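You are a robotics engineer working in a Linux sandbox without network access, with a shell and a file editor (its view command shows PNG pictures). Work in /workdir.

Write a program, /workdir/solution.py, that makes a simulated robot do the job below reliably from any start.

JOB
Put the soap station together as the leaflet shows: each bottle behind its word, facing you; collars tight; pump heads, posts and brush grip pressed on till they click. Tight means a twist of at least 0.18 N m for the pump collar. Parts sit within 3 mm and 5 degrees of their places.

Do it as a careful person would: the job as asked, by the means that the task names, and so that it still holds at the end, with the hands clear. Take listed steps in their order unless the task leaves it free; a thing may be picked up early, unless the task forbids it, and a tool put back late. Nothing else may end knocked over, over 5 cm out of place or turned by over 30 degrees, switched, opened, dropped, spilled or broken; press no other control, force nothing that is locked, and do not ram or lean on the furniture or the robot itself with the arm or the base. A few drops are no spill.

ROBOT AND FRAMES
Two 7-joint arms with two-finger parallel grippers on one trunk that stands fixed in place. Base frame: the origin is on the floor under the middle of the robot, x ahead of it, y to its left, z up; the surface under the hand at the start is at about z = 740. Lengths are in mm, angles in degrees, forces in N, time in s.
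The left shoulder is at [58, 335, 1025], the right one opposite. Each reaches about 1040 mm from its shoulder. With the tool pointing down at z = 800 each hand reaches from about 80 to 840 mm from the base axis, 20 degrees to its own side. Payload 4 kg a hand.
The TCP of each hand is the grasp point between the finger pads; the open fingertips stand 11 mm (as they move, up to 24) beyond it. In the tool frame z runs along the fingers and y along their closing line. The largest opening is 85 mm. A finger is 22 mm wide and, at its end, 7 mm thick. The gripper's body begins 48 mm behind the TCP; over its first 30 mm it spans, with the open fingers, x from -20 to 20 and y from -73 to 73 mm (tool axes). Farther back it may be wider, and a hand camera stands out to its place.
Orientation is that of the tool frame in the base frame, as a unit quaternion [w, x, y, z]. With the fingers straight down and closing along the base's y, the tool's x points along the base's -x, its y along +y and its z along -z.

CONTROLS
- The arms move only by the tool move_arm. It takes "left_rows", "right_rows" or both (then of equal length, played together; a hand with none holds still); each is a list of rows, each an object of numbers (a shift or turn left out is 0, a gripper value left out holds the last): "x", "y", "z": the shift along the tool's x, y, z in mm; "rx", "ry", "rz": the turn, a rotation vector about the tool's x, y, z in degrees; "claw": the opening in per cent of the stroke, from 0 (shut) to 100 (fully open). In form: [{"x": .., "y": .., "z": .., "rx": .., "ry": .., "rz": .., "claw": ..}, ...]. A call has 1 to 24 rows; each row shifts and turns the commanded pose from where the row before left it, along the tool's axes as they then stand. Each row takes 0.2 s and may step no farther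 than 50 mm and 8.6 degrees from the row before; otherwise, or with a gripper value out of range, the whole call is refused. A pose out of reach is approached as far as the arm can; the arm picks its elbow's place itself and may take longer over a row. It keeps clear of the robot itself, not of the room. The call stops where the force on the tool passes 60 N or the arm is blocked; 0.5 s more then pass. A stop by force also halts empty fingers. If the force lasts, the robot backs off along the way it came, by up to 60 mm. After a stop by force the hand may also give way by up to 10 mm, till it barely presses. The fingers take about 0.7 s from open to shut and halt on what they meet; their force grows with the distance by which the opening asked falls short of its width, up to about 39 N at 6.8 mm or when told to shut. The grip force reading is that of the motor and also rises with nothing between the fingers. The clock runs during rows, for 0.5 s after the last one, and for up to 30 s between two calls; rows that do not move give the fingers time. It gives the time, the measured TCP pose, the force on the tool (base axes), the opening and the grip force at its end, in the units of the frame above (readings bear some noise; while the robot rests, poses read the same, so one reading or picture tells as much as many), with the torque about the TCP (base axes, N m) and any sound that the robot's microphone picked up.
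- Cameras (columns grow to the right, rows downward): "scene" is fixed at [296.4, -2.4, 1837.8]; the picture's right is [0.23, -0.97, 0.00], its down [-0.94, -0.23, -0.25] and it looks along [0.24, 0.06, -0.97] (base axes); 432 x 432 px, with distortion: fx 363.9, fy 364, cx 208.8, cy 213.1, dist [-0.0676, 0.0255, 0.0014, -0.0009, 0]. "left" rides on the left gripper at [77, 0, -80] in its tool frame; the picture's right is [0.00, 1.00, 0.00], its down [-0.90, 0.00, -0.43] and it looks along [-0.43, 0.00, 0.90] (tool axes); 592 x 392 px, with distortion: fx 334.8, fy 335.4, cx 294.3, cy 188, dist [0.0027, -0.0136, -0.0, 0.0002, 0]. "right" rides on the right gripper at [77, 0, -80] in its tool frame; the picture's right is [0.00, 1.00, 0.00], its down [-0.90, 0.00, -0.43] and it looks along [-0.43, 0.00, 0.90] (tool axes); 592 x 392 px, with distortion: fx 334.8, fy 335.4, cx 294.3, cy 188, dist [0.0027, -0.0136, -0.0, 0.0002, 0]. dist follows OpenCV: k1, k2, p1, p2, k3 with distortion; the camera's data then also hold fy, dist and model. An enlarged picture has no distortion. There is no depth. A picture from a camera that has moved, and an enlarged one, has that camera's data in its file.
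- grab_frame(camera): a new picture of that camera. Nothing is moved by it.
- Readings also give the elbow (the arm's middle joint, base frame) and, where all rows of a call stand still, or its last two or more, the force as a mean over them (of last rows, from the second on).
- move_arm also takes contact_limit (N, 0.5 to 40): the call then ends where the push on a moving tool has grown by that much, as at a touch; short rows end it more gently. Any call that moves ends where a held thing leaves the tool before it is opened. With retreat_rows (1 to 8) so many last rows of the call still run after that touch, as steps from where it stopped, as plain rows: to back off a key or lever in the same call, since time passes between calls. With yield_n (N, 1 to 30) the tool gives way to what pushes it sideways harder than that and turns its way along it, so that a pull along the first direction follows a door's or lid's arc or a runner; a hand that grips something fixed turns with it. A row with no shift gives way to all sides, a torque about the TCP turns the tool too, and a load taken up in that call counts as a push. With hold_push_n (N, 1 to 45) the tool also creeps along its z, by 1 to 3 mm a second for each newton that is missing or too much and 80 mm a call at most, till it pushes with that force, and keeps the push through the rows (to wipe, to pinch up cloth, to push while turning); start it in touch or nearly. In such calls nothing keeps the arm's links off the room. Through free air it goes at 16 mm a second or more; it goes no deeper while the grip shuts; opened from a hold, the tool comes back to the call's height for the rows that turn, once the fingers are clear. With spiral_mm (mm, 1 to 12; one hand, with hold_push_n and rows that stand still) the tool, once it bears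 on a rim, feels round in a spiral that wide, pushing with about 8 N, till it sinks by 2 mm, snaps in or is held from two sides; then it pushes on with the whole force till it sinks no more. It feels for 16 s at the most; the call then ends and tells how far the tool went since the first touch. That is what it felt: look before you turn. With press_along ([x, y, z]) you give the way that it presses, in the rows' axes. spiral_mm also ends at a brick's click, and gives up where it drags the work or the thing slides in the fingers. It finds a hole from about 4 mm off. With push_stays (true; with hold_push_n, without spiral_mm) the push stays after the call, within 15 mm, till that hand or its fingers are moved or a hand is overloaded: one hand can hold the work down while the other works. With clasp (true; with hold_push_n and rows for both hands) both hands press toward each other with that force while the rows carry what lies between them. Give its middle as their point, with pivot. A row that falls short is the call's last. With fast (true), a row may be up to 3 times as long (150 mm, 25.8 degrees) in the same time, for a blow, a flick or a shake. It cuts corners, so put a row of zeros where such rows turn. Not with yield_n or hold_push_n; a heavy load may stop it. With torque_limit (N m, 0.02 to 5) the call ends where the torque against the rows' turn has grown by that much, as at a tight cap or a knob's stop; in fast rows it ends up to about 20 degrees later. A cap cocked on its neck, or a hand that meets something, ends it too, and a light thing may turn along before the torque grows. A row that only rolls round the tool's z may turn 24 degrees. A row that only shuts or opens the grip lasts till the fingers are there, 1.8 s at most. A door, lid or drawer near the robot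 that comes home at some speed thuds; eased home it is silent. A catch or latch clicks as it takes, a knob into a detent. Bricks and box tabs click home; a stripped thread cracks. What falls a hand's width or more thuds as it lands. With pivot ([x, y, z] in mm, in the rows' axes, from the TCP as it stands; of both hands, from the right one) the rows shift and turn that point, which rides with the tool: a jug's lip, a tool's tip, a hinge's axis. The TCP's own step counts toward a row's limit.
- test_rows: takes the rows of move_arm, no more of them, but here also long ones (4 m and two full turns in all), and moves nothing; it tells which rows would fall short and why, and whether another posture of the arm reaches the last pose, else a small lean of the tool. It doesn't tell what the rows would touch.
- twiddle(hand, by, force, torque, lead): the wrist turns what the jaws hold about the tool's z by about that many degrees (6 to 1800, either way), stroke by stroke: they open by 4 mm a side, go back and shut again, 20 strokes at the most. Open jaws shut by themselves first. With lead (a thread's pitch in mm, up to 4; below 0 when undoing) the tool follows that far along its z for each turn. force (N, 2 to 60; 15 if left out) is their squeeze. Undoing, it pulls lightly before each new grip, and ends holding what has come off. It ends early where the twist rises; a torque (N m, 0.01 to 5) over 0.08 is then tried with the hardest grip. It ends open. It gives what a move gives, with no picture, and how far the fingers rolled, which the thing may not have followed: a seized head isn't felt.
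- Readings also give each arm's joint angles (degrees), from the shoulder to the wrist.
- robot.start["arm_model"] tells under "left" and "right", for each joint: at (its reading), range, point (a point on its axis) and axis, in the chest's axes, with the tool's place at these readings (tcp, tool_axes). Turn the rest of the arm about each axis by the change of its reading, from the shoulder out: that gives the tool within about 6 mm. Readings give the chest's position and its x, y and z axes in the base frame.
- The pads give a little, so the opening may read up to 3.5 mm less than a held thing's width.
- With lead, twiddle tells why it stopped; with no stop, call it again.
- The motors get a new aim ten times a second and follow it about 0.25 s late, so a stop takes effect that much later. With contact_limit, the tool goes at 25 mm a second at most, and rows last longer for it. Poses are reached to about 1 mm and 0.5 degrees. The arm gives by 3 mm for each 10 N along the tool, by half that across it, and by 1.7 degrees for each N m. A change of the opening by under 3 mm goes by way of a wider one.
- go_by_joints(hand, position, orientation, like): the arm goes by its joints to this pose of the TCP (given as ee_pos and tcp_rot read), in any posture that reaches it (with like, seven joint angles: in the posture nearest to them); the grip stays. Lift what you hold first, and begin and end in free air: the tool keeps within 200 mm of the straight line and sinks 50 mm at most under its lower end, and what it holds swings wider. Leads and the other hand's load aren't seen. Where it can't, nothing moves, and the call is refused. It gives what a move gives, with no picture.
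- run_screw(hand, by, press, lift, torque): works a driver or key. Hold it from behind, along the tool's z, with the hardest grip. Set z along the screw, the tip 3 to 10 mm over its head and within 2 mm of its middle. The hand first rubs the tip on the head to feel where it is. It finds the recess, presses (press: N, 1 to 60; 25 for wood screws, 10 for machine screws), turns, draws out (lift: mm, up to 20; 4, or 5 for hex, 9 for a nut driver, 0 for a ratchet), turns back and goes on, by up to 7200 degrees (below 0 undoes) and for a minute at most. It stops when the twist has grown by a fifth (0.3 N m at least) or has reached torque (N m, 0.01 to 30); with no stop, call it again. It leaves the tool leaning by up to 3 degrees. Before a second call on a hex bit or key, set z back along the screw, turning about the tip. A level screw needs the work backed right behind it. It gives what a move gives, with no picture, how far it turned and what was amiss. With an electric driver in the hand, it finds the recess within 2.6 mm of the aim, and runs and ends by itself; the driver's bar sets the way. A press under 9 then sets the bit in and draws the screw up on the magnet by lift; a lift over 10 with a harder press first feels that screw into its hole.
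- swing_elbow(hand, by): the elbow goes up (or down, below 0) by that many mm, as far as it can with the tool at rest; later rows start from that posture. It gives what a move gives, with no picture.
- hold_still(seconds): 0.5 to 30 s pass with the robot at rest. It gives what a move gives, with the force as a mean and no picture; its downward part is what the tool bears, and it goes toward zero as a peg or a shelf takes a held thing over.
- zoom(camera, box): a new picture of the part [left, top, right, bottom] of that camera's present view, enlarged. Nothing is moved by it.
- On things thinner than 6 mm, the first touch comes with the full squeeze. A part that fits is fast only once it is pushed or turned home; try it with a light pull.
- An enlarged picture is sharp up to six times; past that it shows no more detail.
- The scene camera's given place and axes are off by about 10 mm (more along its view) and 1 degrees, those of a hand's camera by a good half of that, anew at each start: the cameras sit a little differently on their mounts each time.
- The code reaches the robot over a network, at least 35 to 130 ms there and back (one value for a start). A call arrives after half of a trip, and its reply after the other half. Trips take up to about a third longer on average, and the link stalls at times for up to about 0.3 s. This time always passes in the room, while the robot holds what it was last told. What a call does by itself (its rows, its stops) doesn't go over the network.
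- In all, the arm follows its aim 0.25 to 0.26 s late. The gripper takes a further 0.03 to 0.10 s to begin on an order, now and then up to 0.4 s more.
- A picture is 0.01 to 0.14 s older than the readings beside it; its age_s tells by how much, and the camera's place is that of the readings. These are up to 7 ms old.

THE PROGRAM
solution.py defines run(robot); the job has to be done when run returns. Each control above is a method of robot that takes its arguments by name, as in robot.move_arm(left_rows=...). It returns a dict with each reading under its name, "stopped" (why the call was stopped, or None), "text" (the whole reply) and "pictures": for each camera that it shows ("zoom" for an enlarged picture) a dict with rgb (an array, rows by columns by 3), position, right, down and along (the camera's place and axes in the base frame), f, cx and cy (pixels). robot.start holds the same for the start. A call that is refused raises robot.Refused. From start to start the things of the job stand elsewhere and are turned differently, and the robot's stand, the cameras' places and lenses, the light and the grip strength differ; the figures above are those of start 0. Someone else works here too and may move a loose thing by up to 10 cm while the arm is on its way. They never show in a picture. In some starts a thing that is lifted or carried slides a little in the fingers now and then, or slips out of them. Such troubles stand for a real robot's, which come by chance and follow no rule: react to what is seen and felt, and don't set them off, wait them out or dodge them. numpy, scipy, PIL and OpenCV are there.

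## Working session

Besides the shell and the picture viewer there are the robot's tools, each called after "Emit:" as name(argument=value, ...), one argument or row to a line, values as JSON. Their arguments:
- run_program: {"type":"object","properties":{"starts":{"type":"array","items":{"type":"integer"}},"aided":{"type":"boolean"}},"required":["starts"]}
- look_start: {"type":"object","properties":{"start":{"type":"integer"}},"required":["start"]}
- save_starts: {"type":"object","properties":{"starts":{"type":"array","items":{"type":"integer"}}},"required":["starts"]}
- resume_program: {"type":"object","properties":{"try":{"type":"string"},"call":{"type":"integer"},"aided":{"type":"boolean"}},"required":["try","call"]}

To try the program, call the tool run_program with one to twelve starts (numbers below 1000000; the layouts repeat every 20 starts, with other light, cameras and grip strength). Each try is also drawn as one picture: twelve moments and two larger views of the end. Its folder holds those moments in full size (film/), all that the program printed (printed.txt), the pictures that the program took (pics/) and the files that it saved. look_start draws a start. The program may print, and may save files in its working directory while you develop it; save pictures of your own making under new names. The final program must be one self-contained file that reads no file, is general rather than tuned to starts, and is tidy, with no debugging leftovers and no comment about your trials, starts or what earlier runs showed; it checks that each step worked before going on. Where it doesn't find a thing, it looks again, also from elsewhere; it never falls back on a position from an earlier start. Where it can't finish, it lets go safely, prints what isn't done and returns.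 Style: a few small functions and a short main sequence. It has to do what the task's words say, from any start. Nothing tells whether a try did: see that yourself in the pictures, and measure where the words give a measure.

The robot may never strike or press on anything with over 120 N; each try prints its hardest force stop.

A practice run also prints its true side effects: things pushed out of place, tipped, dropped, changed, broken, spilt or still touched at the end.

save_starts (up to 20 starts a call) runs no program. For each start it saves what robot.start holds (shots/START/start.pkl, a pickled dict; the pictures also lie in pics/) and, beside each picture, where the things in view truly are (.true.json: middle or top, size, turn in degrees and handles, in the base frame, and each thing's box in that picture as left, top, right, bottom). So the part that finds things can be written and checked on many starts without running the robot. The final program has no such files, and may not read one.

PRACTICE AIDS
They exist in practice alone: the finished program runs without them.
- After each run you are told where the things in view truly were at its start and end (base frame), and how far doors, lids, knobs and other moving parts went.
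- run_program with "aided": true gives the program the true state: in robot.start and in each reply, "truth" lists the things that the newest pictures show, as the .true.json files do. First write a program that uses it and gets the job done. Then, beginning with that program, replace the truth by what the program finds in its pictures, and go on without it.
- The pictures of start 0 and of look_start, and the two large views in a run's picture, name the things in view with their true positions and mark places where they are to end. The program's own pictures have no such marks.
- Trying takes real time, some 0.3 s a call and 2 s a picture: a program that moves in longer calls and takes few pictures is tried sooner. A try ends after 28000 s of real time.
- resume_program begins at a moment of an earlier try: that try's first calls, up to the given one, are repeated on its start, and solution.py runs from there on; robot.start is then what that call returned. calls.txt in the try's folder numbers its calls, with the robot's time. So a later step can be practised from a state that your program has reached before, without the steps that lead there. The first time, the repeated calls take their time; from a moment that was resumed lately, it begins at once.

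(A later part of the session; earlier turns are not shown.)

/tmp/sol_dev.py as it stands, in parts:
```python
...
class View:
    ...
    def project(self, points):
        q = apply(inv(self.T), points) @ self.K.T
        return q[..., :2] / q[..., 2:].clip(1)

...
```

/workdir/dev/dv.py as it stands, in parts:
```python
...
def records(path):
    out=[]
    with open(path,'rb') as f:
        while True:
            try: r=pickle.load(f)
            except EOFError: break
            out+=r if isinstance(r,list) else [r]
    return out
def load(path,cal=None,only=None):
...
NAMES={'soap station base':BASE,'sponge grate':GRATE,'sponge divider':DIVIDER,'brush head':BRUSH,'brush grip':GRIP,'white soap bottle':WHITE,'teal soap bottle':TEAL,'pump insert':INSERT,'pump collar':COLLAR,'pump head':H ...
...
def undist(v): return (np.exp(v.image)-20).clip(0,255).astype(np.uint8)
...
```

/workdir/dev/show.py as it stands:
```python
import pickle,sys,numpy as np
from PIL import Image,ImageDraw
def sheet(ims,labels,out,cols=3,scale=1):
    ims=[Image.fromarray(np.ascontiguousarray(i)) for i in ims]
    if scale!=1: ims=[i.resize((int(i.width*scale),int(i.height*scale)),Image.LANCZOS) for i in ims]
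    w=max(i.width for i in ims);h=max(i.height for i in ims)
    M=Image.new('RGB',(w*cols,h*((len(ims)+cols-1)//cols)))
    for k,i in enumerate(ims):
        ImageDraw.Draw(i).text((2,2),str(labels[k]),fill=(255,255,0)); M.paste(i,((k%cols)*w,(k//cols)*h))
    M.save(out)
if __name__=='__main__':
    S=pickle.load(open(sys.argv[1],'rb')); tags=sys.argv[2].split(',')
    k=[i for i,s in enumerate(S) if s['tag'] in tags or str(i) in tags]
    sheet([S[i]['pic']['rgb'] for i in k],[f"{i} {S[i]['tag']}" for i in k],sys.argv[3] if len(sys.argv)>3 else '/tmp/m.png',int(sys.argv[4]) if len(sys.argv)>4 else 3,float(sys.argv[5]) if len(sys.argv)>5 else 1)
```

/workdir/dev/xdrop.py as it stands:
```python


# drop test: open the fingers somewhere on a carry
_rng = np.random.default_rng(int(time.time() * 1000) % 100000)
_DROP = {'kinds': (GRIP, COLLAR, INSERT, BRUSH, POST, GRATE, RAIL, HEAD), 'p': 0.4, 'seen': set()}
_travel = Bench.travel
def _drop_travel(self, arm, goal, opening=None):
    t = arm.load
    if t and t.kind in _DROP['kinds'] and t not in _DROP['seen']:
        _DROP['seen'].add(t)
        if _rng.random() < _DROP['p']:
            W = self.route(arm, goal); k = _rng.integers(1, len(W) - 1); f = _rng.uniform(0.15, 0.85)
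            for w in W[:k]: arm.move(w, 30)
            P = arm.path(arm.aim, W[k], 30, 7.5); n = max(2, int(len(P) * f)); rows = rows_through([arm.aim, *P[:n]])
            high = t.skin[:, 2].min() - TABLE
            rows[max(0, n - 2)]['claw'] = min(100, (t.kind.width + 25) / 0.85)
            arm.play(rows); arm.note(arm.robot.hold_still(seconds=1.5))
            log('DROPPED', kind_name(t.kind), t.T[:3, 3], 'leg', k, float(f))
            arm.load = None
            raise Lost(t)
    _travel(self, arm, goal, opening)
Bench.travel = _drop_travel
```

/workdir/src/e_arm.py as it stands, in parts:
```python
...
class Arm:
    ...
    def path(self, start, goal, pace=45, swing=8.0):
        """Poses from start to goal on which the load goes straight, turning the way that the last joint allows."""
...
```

Emit:
run_program(
  starts=[100,101,102,105,106,107],
  aided=true,
)

```text
start 100: the program ran to its end; ended at 252 s after 126 calls; force stops 0; side effects: none; picture: runs/021_start100/film.png
truly, at the start (base frame, mm): soap station base middle [623.0, 30.0, 764.0], turned -90.0 degrees; white soap bottle middle [574.0, 335.0, 795.0], turned 15.0 degrees; pump insert middle [679.0, 325.0, 810.0], turned 97.0 degrees; teal soap bottle middle [463.0, 220.0, 795.0], turned -170.0 degrees; pump insert middle [687.0, 265.0, 810.0], turned 97.0 degrees; sponge divider middle [601.0, -188.0, 783.0], turned -94.0 degrees; sponge grate middle [510.0, -423.0, 754.0], turned -113.0 degrees; brush head middle [408.0, 51.0, 762.0], turned 24.0 degrees; cloth rail middle [413.0, -363.0, 746.0], turned 82.0 degrees; pump collar middle [639.0, 431.0, 749.0], turned -13.0 degrees; pump head middle [429.0, -166.0, 749.0], turned 79.0 degrees; rail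 post middle [597.0, -248.0, 811.0], turned 86.0 degrees; pump collar middle [573.0, 224.0, 749.0], turned 167.0 degrees; pump head middle [425.0, 346.0, 749.0], turned -5.0 degrees; rail post middle [593.0, -301.0, 811.0], turned 86.0 degrees; brush grip middle [735.0, 64.0, 756.0], turned 121.0 degrees
truly, at the end (base frame, mm): soap station base middle [623.0, 30.0, 764.0], turned -90.0 degrees; white soap bottle middle [574.0, 335.0, 795.0], turned 15.0 degrees; pump insert middle [679.0, 325.0, 810.0], turned 97.0 degrees; teal soap bottle middle [463.0, 220.0, 795.0], turned -170.0 degrees; pump insert middle [687.0, 265.0, 810.0], turned 97.0 degrees; sponge divider middle [609.0, 90.0, 783.0], turned -90.0 degrees; sponge grate middle [611.0, 45.0, 766.0], turned -90.0 degrees; brush head middle [610.0, 135.0, 774.0], turned 33.0 degrees; cloth rail middle [413.0, -363.0, 746.0], turned 82.0 degrees; pump collar middle [639.0, 431.0, 749.0], turned -13.0 degrees; pump head middle [429.0, -166.0, 749.0], turned 79.0 degrees; rail post middle [597.0, -248.0, 811.0], turned 86.0 degrees; pump collar middle [573.0, 224.0, 749.0], turned 167.0 degrees; pump head middle [425.0, 346.0, 749.0], turned -5.0 degrees; rail post middle [593.0, -301.0, 811.0], turned 86.0 degrees; brush grip middle [732.0, 162.0, 758.0], turned 117.0 degrees
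truly, parts that move: pizza box lid flap turns from 90 (shut) to 0 (open) degrees: 0 at the start, 0 to 0 on the way, 0 at the end
solution.py:1344: RuntimeWarning: invalid value encountered in arccos
  log('FIT', tag, kind_name(k), f'{share:.2f}', c, f'yaw {yaw_of(thing.T):.1f} tilt {np.degrees(np.arccos(min(1, thing.T[2, 2]))):.1f}', *(['| off', c - t['centre'], 'true yaw', t['yaw'], 'tilt', t['tilt']] if t else []))
Not done: brush grip, HANDS bottle, DISHES bottle, DISHES insert, HANDS insert, DISHES collar, HANDS collar, DISHES pump head, HANDS pump head, left post, right post, cloth rail (I find no free place to put a part down).

start 101: the program ran to its end; ended at 486 s after 250 calls; force stops 0; side effects: none; picture: runs/021_start101/film.png
truly, at the start (base frame, mm): soap station base middle [554.0, 12.0, 764.0], turned -93.0 degrees; white soap bottle middle [353.0, 459.0, 795.0], turned -76.0 degrees; pump insert middle [563.0, 367.0, 810.0], turned 90.0 degrees; teal soap bottle middle [452.0, 297.0, 795.0], turned 45.0 degrees; pump insert middle [563.0, 307.0, 810.0], turned 90.0 degrees; sponge divider middle [510.0, -196.0, 783.0], turned -99.0 degrees; sponge grate middle [463.0, -458.0, 754.0], turned -154.0 degrees; brush head middle [322.0, 6.0, 762.0], turned 82.0 degrees; cloth rail middle [384.0, -98.0, 746.0], turned 161.0 degrees; pump collar middle [691.0, 216.0, 749.0], turned 149.0 degrees; pump head middle [439.0, 97.0, 749.0], turned 133.0 degrees; rail post middle [500.0, -255.0, 811.0], turned 81.0 degrees; pump collar middle [325.0, 322.0, 749.0], turned -130.0 degrees; pump head middle [443.0, 177.0, 749.0], turned 10.0 degrees; rail post middle [491.0, -308.0, 811.0], turned 81.0 degrees; brush grip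 middle [583.0, -388.0, 756.0], turned 50.0 degrees
truly, at the end (base frame, mm): soap station base middle [554.0, 12.0, 764.0], turned -93.0 degrees; white soap bottle middle [540.0, -40.0, 807.0], turned -93.0 degrees; pump insert middle [571.0, 212.0, 762.0], turned 49.0 degrees; teal soap bottle middle [536.0, -106.0, 807.0], turned -92.0 degrees; pump insert middle [537.0, -107.0, 836.0], turned 60.0 degrees; sponge divider middle [543.0, 73.0, 783.0], turned -93.0 degrees; sponge grate middle [542.0, 28.0, 766.0], turned -93.0 degrees; brush head middle [547.0, 119.0, 774.0], turned 95.0 degrees; cloth rail middle [384.0, -98.0, 746.0], turned 161.0 degrees; pump collar middle [691.0, 216.0, 749.0], turned 149.0 degrees; pump head middle [439.0, 97.0, 749.0], turned 133.0 degrees; rail post middle [500.0, -255.0, 811.0], turned 81.0 degrees; pump collar middle [325.0, 322.0, 749.0], turned -130.0 degrees; pump head middle [443.0, 177.0, 749.0], turned 10.0 degrees; rail post middle [491.0, -308.0, 811.0], turned 81.0 degrees; brush grip middle [547.0, 119.0, 802.0], turned 98.0 degrees
truly, parts that move: pizza box lid flap turns from 90 (shut) to 0 (open) degrees: 0 at the start, 0 to 0 on the way, 0 at the end
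Not done: HANDS insert, DISHES collar, HANDS collar, DISHES pump head, HANDS pump head, left post, right post, cloth rail (I find no free place to put a part down).

start 102: the program ran to its end; ended at 926 s after 428 calls; force stops 0; side effects: none; picture: runs/021_start102/film.png
truly, at the start (base frame, mm): soap station base middle [523.0, -19.0, 764.0], turned -90.0 degrees; white soap bottle middle [512.0, 372.0, 795.0], turned -108.0 degrees; pump insert middle [616.0, 309.0, 810.0], turned 125.0 degrees; teal soap bottle middle [336.0, 176.0, 795.0], turned -35.0 degrees; pump insert middle [651.0, 260.0, 810.0], turned 125.0 degrees; sponge divider middle [502.0, -244.0, 783.0], turned -106.0 degrees; sponge grate middle [474.0, -460.0, 754.0], turned 106.0 degrees; brush head middle [372.0, -262.0, 762.0], turned 97.0 degrees; cloth rail middle [371.0, -20.0, 746.0], turned -60.0 degrees; pump collar middle [278.0, -26.0, 749.0], turned -6.0 degrees; pump head middle [417.0, 170.0, 749.0], turned -6.0 degrees; rail post middle [486.0, -302.0, 811.0], turned 74.0 degrees; pump collar middle [288.0, -170.0, 749.0], turned 148.0 degrees; pump head middle [334.0, 101.0, 749.0], turned -68.0 degrees; rail post middle [471.0, -353.0, 811.0], turned 74.0 degrees; brush grip middle [330.0, -386.0, 756.0], turned -69.0 degrees
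truly, at the end (base frame, mm): soap station base middle [523.0, -19.0, 764.0], turned -90.0 degrees; white soap bottle middle [510.0, -72.0, 807.0], turned -88.0 degrees; pump insert middle [510.0, -137.0, 836.0], turned 82.0 degrees; teal soap bottle middle [510.0, -137.0, 807.0], turned -89.0 degrees; sponge divider middle [511.0, 42.0, 783.0], turned -90.0 degrees; sponge grate middle [512.0, -2.0, 766.0], turned 89.0 degrees; brush head middle [510.0, 86.0, 774.0], turned 128.0 degrees; cloth rail middle [371.0, -20.0, 746.0], turned -60.0 degrees; pump collar middle [510.0, -137.0, 858.0], turned -50.0 degrees; pump head middle [496.0, -72.0, 894.0], turned -89.0 degrees; rail post middle [485.0, -302.0, 811.0], turned 74.0 degrees; pump collar middle [510.0, -72.0, 858.0], turned 167.0 degrees; pump head middle [496.0, -137.0, 894.0], turned -89.0 degrees; rail post middle [426.0, 16.0, 767.0], turned 110.0 degrees; brush grip middle [510.0, 86.0, 802.0], turned 15.0 degrees; pizza box lid flap middle [455.0, -753.0, 741.0], turned to 0.0 degrees (shut 90.0, open 0.0)
truly, parts that move: pizza box lid flap turns from 90 (shut) to 0 (open) degrees: 0 at the start, 0 to 0 on the way, 0 at the end
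Not done: left post, right post, cloth rail (I lost sight of a part).

start 105: the program ran to its end; ended at 316 s after 152 calls; force stops 0; side effects: none; picture: runs/021_start105/film.png
truly, at the start (base frame, mm): soap station base middle [598.0, -48.0, 764.0], turned -93.0 degrees; white soap bottle middle [386.0, 325.0, 795.0], turned -65.0 degrees; pump insert middle [596.0, 237.0, 810.0], turned 109.0 degrees; teal soap bottle middle [437.0, 224.0, 795.0], turned 82.0 degrees; pump insert middle [615.0, 181.0, 810.0], turned 109.0 degrees; sponge divider middle [603.0, -250.0, 783.0], turned -89.0 degrees; sponge grate middle [379.0, -464.0, 754.0], turned -42.0 degrees; brush head middle [500.0, -455.0, 762.0], turned 99.0 degrees; cloth rail middle [422.0, -273.0, 746.0], turned 167.0 degrees; pump collar middle [646.0, 348.0, 749.0], turned -152.0 degrees; pump head middle [357.0, 64.0, 749.0], turned 174.0 degrees; rail post middle [604.0, -310.0, 811.0], turned 91.0 degrees; pump collar middle [482.0, 90.0, 749.0], turned -73.0 degrees; pump head middle [344.0, 199.0, 749.0], turned 90.0 degrees; rail post middle [605.0, -363.0, 811.0], turned 91.0 degrees; brush grip middle [468.0, -131.0, 756.0], turned 172.0 degrees
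truly, at the end (base frame, mm): soap station base middle [598.0, -48.0, 764.0], turned -93.0 degrees; white soap bottle middle [386.0, 325.0, 795.0], turned -65.0 degrees; teal soap bottle middle [437.0, 224.0, 795.0], turned 82.0 degrees; pump insert middle [615.0, 181.0, 810.0], turned 109.0 degrees; sponge divider middle [587.0, 13.0, 783.0], turned -93.0 degrees; sponge grate middle [587.0, -32.0, 766.0], turned -93.0 degrees; brush head middle [450.0, -366.0, 761.0], turned -29.0 degrees; cloth rail middle [422.0, -273.0, 746.0], turned 167.0 degrees; pump collar middle [646.0, 348.0, 749.0], turned -152.0 degrees; pump head middle [357.0, 64.0, 749.0], turned 174.0 degrees; rail post middle [604.0, -310.0, 811.0], turned 91.0 degrees; pump collar middle [482.0, 90.0, 749.0], turned -73.0 degrees; pump head middle [344.0, 199.0, 749.0], turned 90.0 degrees; rail post middle [605.0, -363.0, 811.0], turned 91.0 degrees; brush grip middle [468.0, -131.0, 756.0], turned 172.0 degrees; pizza box lid flap middle [505.0, -753.0, 741.0], turned to 0.0 degrees (shut 90.0, open 0.0)
truly, parts that move: pizza box lid flap turns from 90 (shut) to 0 (open) degrees: 0 at the start, 0 to 0 on the way, 0 at the end; pizza box left lid wing turns from 90 (shut) to 0 (open) degrees: 0 at the start, 0 to 0 on the way, 0 at the end
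Not done: brush head, brush grip, HANDS bottle, DISHES bottle, DISHES insert, HANDS insert, DISHES collar, HANDS collar, DISHES pump head, HANDS pump head, left post, right post, cloth rail (I lost sight of a part).

start 106: the program ran to its end; ended at 595 s after 288 calls; force stops 0; side effects: none; picture: runs/021_start106/film.png
truly, at the start (base frame, mm): soap station base middle [618.0, 54.0, 764.0], turned -88.0 degrees; white soap bottle middle [443.0, 435.0, 795.0], turned -173.0 degrees; pump insert middle [664.0, 332.0, 810.0], turned 105.0 degrees; teal soap bottle middle [550.0, 279.0, 795.0], turned -48.0 degrees; pump insert middle [680.0, 274.0, 810.0], turned 105.0 degrees; sponge divider middle [679.0, -209.0, 783.0], turned -78.0 degrees; sponge grate middle [485.0, -381.0, 754.0], turned 135.0 degrees; brush head middle [509.0, -217.0, 762.0], turned -124.0 degrees; cloth rail middle [446.0, 14.0, 746.0], turned 46.0 degrees; pump collar middle [466.0, 172.0, 749.0], turned -99.0 degrees; pump head middle [487.0, 351.0, 749.0], turned -97.0 degrees; rail post middle [691.0, -267.0, 811.0], turned 102.0 degrees; pump collar middle [408.0, 148.0, 749.0], turned 131.0 degrees; pump head middle [737.0, -25.0, 749.0], turned -178.0 degrees; rail post middle [702.0, -319.0, 811.0], turned 102.0 degrees; brush grip middle [740.0, 99.0, 756.0], turned -80.0 degrees
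truly, at the end (base frame, mm): soap station base middle [618.0, 54.0, 764.0], turned -88.0 degrees; white soap bottle middle [606.0, 1.0, 807.0], turned -88.0 degrees; pump insert middle [553.0, 218.0, 749.0], turned 101.0 degrees; teal soap bottle middle [609.0, -65.0, 807.0], turned -88.0 degrees; pump insert middle [814.0, -160.0, 749.0], turned -163.0 degrees; sponge divider middle [604.0, 113.0, 783.0], turned -88.0 degrees; sponge grate middle [605.0, 70.0, 766.0], turned 92.0 degrees; brush head middle [603.0, 158.0, 774.0], turned -69.0 degrees; cloth rail middle [446.0, 14.0, 746.0], turned 46.0 degrees; pump collar middle [466.0, 172.0, 749.0], turned -99.0 degrees; pump head middle [487.0, 351.0, 749.0], turned -97.0 degrees; rail post middle [691.0, -267.0, 811.0], turned 102.0 degrees; pump collar middle [408.0, 148.0, 749.0], turned 131.0 degrees; pump head middle [737.0, -25.0, 749.0], turned -178.0 degrees; rail post middle [702.0, -319.0, 811.0], turned 102.0 degrees; brush grip middle [603.0, 158.0, 802.0], turned -103.0 degrees
truly, parts that move: pizza box lid flap turns from 90 (shut) to 0 (open) degrees: 0 at the start, 0 to 0 on the way, 0 at the end
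Not done: DISHES insert, HANDS insert, DISHES collar, HANDS collar, DISHES pump head, HANDS pump head, left post, right post, cloth rail (I find no free place to put a part down).

start 107: the program ran to its end; ended at 264 s after 122 calls; force stops 0; side effects: none; picture: runs/021_start107/film.png
truly, at the start (base frame, mm): soap station base middle [613.0, 0.0, 764.0], turned -92.0 degrees; white soap bottle middle [474.0, 321.0, 795.0], turned 24.0 degrees; pump insert middle [607.0, 276.0, 810.0], turned 85.0 degrees; teal soap bottle middle [459.0, 181.0, 795.0], turned 37.0 degrees; pump insert middle [602.0, 217.0, 810.0], turned 85.0 degrees; sponge divider middle [630.0, -293.0, 783.0], turned -97.0 degrees; sponge grate middle [484.0, -427.0, 754.0], turned 165.0 degrees; brush head middle [418.0, -276.0, 762.0], turned -80.0 degrees; cloth rail middle [394.0, -136.0, 746.0], turned 123.0 degrees; pump collar middle [433.0, 85.0, 749.0], turned -167.0 degrees; pump head middle [394.0, 289.0, 749.0], turned 118.0 degrees; rail post middle [623.0, -352.0, 811.0], turned 83.0 degrees; pump collar middle [491.0, -241.0, 749.0], turned 13.0 degrees; pump head middle [341.0, 123.0, 749.0], turned -12.0 degrees; rail post middle [616.0, -405.0, 811.0], turned 83.0 degrees; brush grip middle [352.0, -400.0, 756.0], turned 67.0 degrees
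truly, at the end (base frame, mm): soap station base middle [613.0, 0.0, 764.0], turned -92.0 degrees; white soap bottle middle [474.0, 321.0, 795.0], turned 24.0 degrees; pump insert middle [607.0, 276.0, 810.0], turned 85.0 degrees; teal soap bottle middle [459.0, 181.0, 795.0], turned 37.0 degrees; pump insert middle [602.0, 217.0, 810.0], turned 85.0 degrees; sponge divider middle [602.0, 60.0, 783.0], turned -92.0 degrees; sponge grate middle [601.0, 17.0, 766.0], turned 88.0 degrees; brush head middle [474.0, -66.0, 761.0], turned -49.0 degrees; cloth rail middle [394.0, -136.0, 746.0], turned 123.0 degrees; pump collar middle [433.0, 85.0, 749.0], turned -167.0 degrees; pump head middle [394.0, 289.0, 749.0], turned 118.0 degrees; rail post middle [623.0, -352.0, 811.0], turned 83.0 degrees; pump collar middle [491.0, -241.0, 749.0], turned 13.0 degrees; pump head middle [341.0, 123.0, 749.0], turned -12.0 degrees; rail post middle [616.0, -405.0, 811.0], turned 83.0 degrees; brush grip middle [352.0, -400.0, 756.0], turned 67.0 degrees
Not done: brush head, brush grip, HANDS bottle, DISHES bottle, DISHES insert, HANDS insert, DISHES collar, HANDS collar, DISHES pump head, HANDS pump head, left post, right post, cloth rail (I lost sight of a part).
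```

```bash
cd /workdir; for s in 100 101 102 105 106 107; do echo == $s; W=140 K='DROPPED|again|PLAN|LOST' python dev/lg.py 021_start$s | awk '/DROPPED/{p=1} p' | awk '!/again/ || $6>0.5 || /again 0.60/' | grep -v -E "PLAN (WHITE|TEAL|HEAD)" | sed 's/FIT again//; s/cramp.*//' | tail -12; done
```

```text
== 100
223 DROPPED GRIP [636.2 119.2 842.6] leg 1 0.78
223 LOST GRIP
237  0.60 GRIP 0.35 [636.1 119.9 858.6] yaw -39.5 tilt 0.3 | off [-95.9 -42.1 100.6] true yaw 117.00 tilt 90
237  0.51 GRIP 0.73 [732.2 162. 757.8] yaw -153.5 tilt 90.0 | off [0.2 -0. -0.2] true yaw 117.00 tilt 90
== 101
409 DROPPED INSERT [556.9 233.6 888.2] leg 1 0.65
409 LOST INSERT
430  0.60 INSERT 0.12 [556.1 232.9 948.2] yaw -12.9 tilt 0.2 | off [-6.9 -74.1 138.2] true yaw 90.00 tilt 0
430  0.29 INSERT 0.56 [570.1 213.1 761.5] yaw -94.4 tilt 83.4 | off [-0.9 1.1 -0.5] true yaw 49.00 tilt 71
430 PLAN INSERT left 1.21 tilt 15.00 winds 160.24 170.16 
== 102
774 DROPPED POST [525.8 59.6 843.1] leg 2 0.72
774 LOST POST
800  0.60 POST 0.23 [526.2 59.4 902.1] yaw 8.0 tilt 0.2 | off [29.2 38.4 85.1] true yaw 105.00 tilt 0
800  0.25 POST 0.55 [494.3 18.5 811. ] yaw 0.2 tilt 0.0 | off [-2.7 -2.5 -6. ] true yaw 105.00 tilt 0
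800  0.08 POST 0.60 [487.9 8.3 799. ] yaw 0.0 tilt 0.0 | off [-9.1 -12.7 -18. ] true yaw 105.00 tilt 0
800  0.06 POST 0.53 [504.1 33.3 833. ] yaw 2.3 tilt 0.0 | off [7.1 12.3 16. ] true yaw 105.00 tilt 0
800 PLAN POST left 0.14 tilt -0.00 winds 136.33 133.07 
866 LOST POST
892  0.60 POST 0.36 [495.7 19.1 811. ] yaw 0.1 tilt 0.0 | off [69.7 3.1 44. ] true yaw 110.00 tilt 114
906  0.60 POST 0.36 [495.7 19.1 811. ] yaw 0.1 tilt 0.0 | off [69.7 3.1 44. ] true yaw 110.00 tilt 114
== 105
201  0.08 BRUSH 0.52 [576.6 -256.4 764.7] yaw -81.3 tilt 90.0 | off [126.6 108.6 3.7] true yaw -29.00 tilt 153
210  0.60 BRUSH 0.09 [511.2 -381.3 872.4] yaw 9.8 tilt 0.1 | off [61.2 -16.3 111.4] true yaw -29.00 tilt 153
210  0.13 BRUSH 0.52 [281.2 -689. 764.7] yaw -93.7 tilt 90.0 | off [-168.8 -324. 3.7] true yaw -29.00 tilt 153
210 PLAN BRUSH right 2.37 tilt -45.00 winds 214.58 228.95 
233 LOST BRUSH
250  0.60 BRUSH 0.33 [276.3 -687.7 764.7] yaw -91.4 tilt 90.0 | off [-173.7 -322.7 3.7] true yaw -29.00 tilt 153
260  0.60 BRUSH 0.35 [275.9 -688.2 764.7] yaw -90.1 tilt 90.0
260  0.23 BRUSH 0.51 [-59.3 -766.6 798.7] yaw 174.5 tilt 90.0
260 PLAN BRUSH right 2.63 tilt -45.00 winds 258.22 137.35 
280 LOST BRUSH
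298  0.60 BRUSH 0.19 [-60.1 -766.7 798.7] yaw 174.3 tilt 90.0
307  0.60 BRUSH 0.20 [-60. -767. 798.7] yaw 174.9 tilt 90.0
== 106
481 DROPPED INSERT [616. -21.5 889.4] leg 2 0.80
481 LOST INSERT
510  0.60 INSERT 0.23 [615. -22.1 949.4] yaw -24.8 tilt 0.2 | off [-199. 137.9 200.4] true yaw -163.00 tilt 83
524  0.60 INSERT 0.26 [615.9 -21.7 949.4] yaw -25.9 tilt 0.2 | off [-198.1 138.3 200.4] true yaw -163.00 tilt 83
524  0.30 INSERT 0.84 [814.3 -160.8 749.5] yaw 108.0 tilt 83.4 | off [0.3 -0.8 0.5] true yaw -163.00 tilt 83
524  0.21 INSERT 0.56 [818.2 -178.4 749.5] yaw 109.8 tilt 83.4 | off [4.2 -18.4 0.5] true yaw -163.00 tilt 83
524  0.20 INSERT 0.51 [804.2 -153.5 761.5] yaw 105.7 tilt 83.4 | off [-9.8 6.5 12.5] true yaw -163.00 tilt 83
538 PLAN INSERT left 1.35 tilt 15.00 winds 195.96 187.85 
558 DROPPED INSERT [645.2 205. 888. ] leg 1 0.69
558 LOST INSERT
580  0.60 INSERT 0.18 [645.3 204.8 948. ] yaw -19.5 tilt 0.2 | off [92.3 -13.2 199. ] true yaw 101.00 tilt 83
580  0.47 INSERT 0.79 [551.8 218.9 749.5] yaw 17.7 tilt 83.4 | off [-1.2 0.9 0.5] true yaw 101.00 tilt 83
== 107
121 DROPPED GRATE [509.4 -329.4 807.8] leg 1 0.54
121 LOST GRATE
133  0.60 GRATE 0.15 [509.6 -329.5 821.8] yaw 148.1 tilt 0.1 | off [11.6 40.5 67.8] true yaw 156.00 tilt 0
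133  0.45 GRATE 0.64 [497.5 -369. 754. ] yaw 155.8 tilt 0.0 | off [-0.5 1. 0. ] true yaw 156.00 tilt 0
133 PLAN GRATE right 1.22 tilt -0.00 winds 109.69 214.60 
164 PLAN DIVIDER right 1.51 tilt 30.00 winds 192.88 218.14 
198 PLAN BRUSH left 0.88 tilt 15.00 winds 157.70 130.97 
218 DROPPED BRUSH [571.4 40.5 846. ] leg 2 0.70
218 LOST BRUSH
232  0.60 BRUSH 0.33 [572. 41.2 867.8] yaw 7.5 tilt 0.2 | off [98. 107.2 106.8] true yaw -49.00 tilt 153
247  0.60 BRUSH 0.31 [571.8 41.1 867.8] yaw 6.7 tilt 0.2 | off [97.8 107.1 106.8] true yaw -49.00 tilt 153
```

```bash
cd /workdir && cat > dev/lastv.py <<'E'
# crops of the last views round a truth thing: lastv.py run:KIND[:t] ...
import sys; sys.path.insert(0,'/workdir/dev')
from dv import *
ims=[];lab=[]
for a in sys.argv[1:]:
    run,kn,*t=a.split(':'); path=glob.glob(f'/workdir/runs/*{run}')[-1]+'/snaps.pk'; k=getattr(sol_dev,kn)
    P=[r for r in records(path) if 'pic' in r]; n=len([r for r in P if not t or r['t']<=float(t[0])])
    V,_=load(path,'run',set(range(n-5,n))); got=0
    for v in [v for v in V if v]:
        tr=[x for x in v.truth if NAMES.get(x['name']) is k and x['tilt']>8]
        if not tr or got>1: continue
        c=v.project(np.array([tr[0]['centre']],float))[0].astype(int); im=cv2.copyMakeBorder(undist(v),80,80,80,80,0)
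        ims.append(cv2.resize(im[c[1]:c[1]+160,c[0]:c[0]+160],None,fx=2,fy=2,interpolation=cv2.INTER_CUBIC)); lab.append(f"{a} tilt {tr[0]['tilt']}"); got+=1
sheet(ims,lab,'/tmp/m.png',6)
E
python dev/lastv.py 021_start100:GRIP 021_start101:INSERT 021_start102:POST 021_start105:BRUSH 021_start106:INSERT 021_start107:BRUSH
```

```text
Traceback (most recent call last):
  File "/workdir/dev/lastv.py", line 13, in <module>
    ims.append(cv2.resize(im[c[1]:c[1]+160,c[0]:c[0]+160],None,fx=2,fy=2,interpolation=cv2.INTER_CUBIC)); lab.append(f"{a} tilt {tr[0]['tilt']}"); got+=1
               ~~~~~~~~~~^^^^^^^^^^^^^^^^^^^^^^^^^^^^^^^^^^^^^^^^^^^^^^^^^^^^^^^^^^^^^^^^^^^^^^^^^^^^^^
cv2.error: OpenCV(4.12.0) /io/opencv/modules/imgproc/src/resize.cpp:4208: error: (-215:Assertion failed) !ssize.empty() in function 'resize'
```

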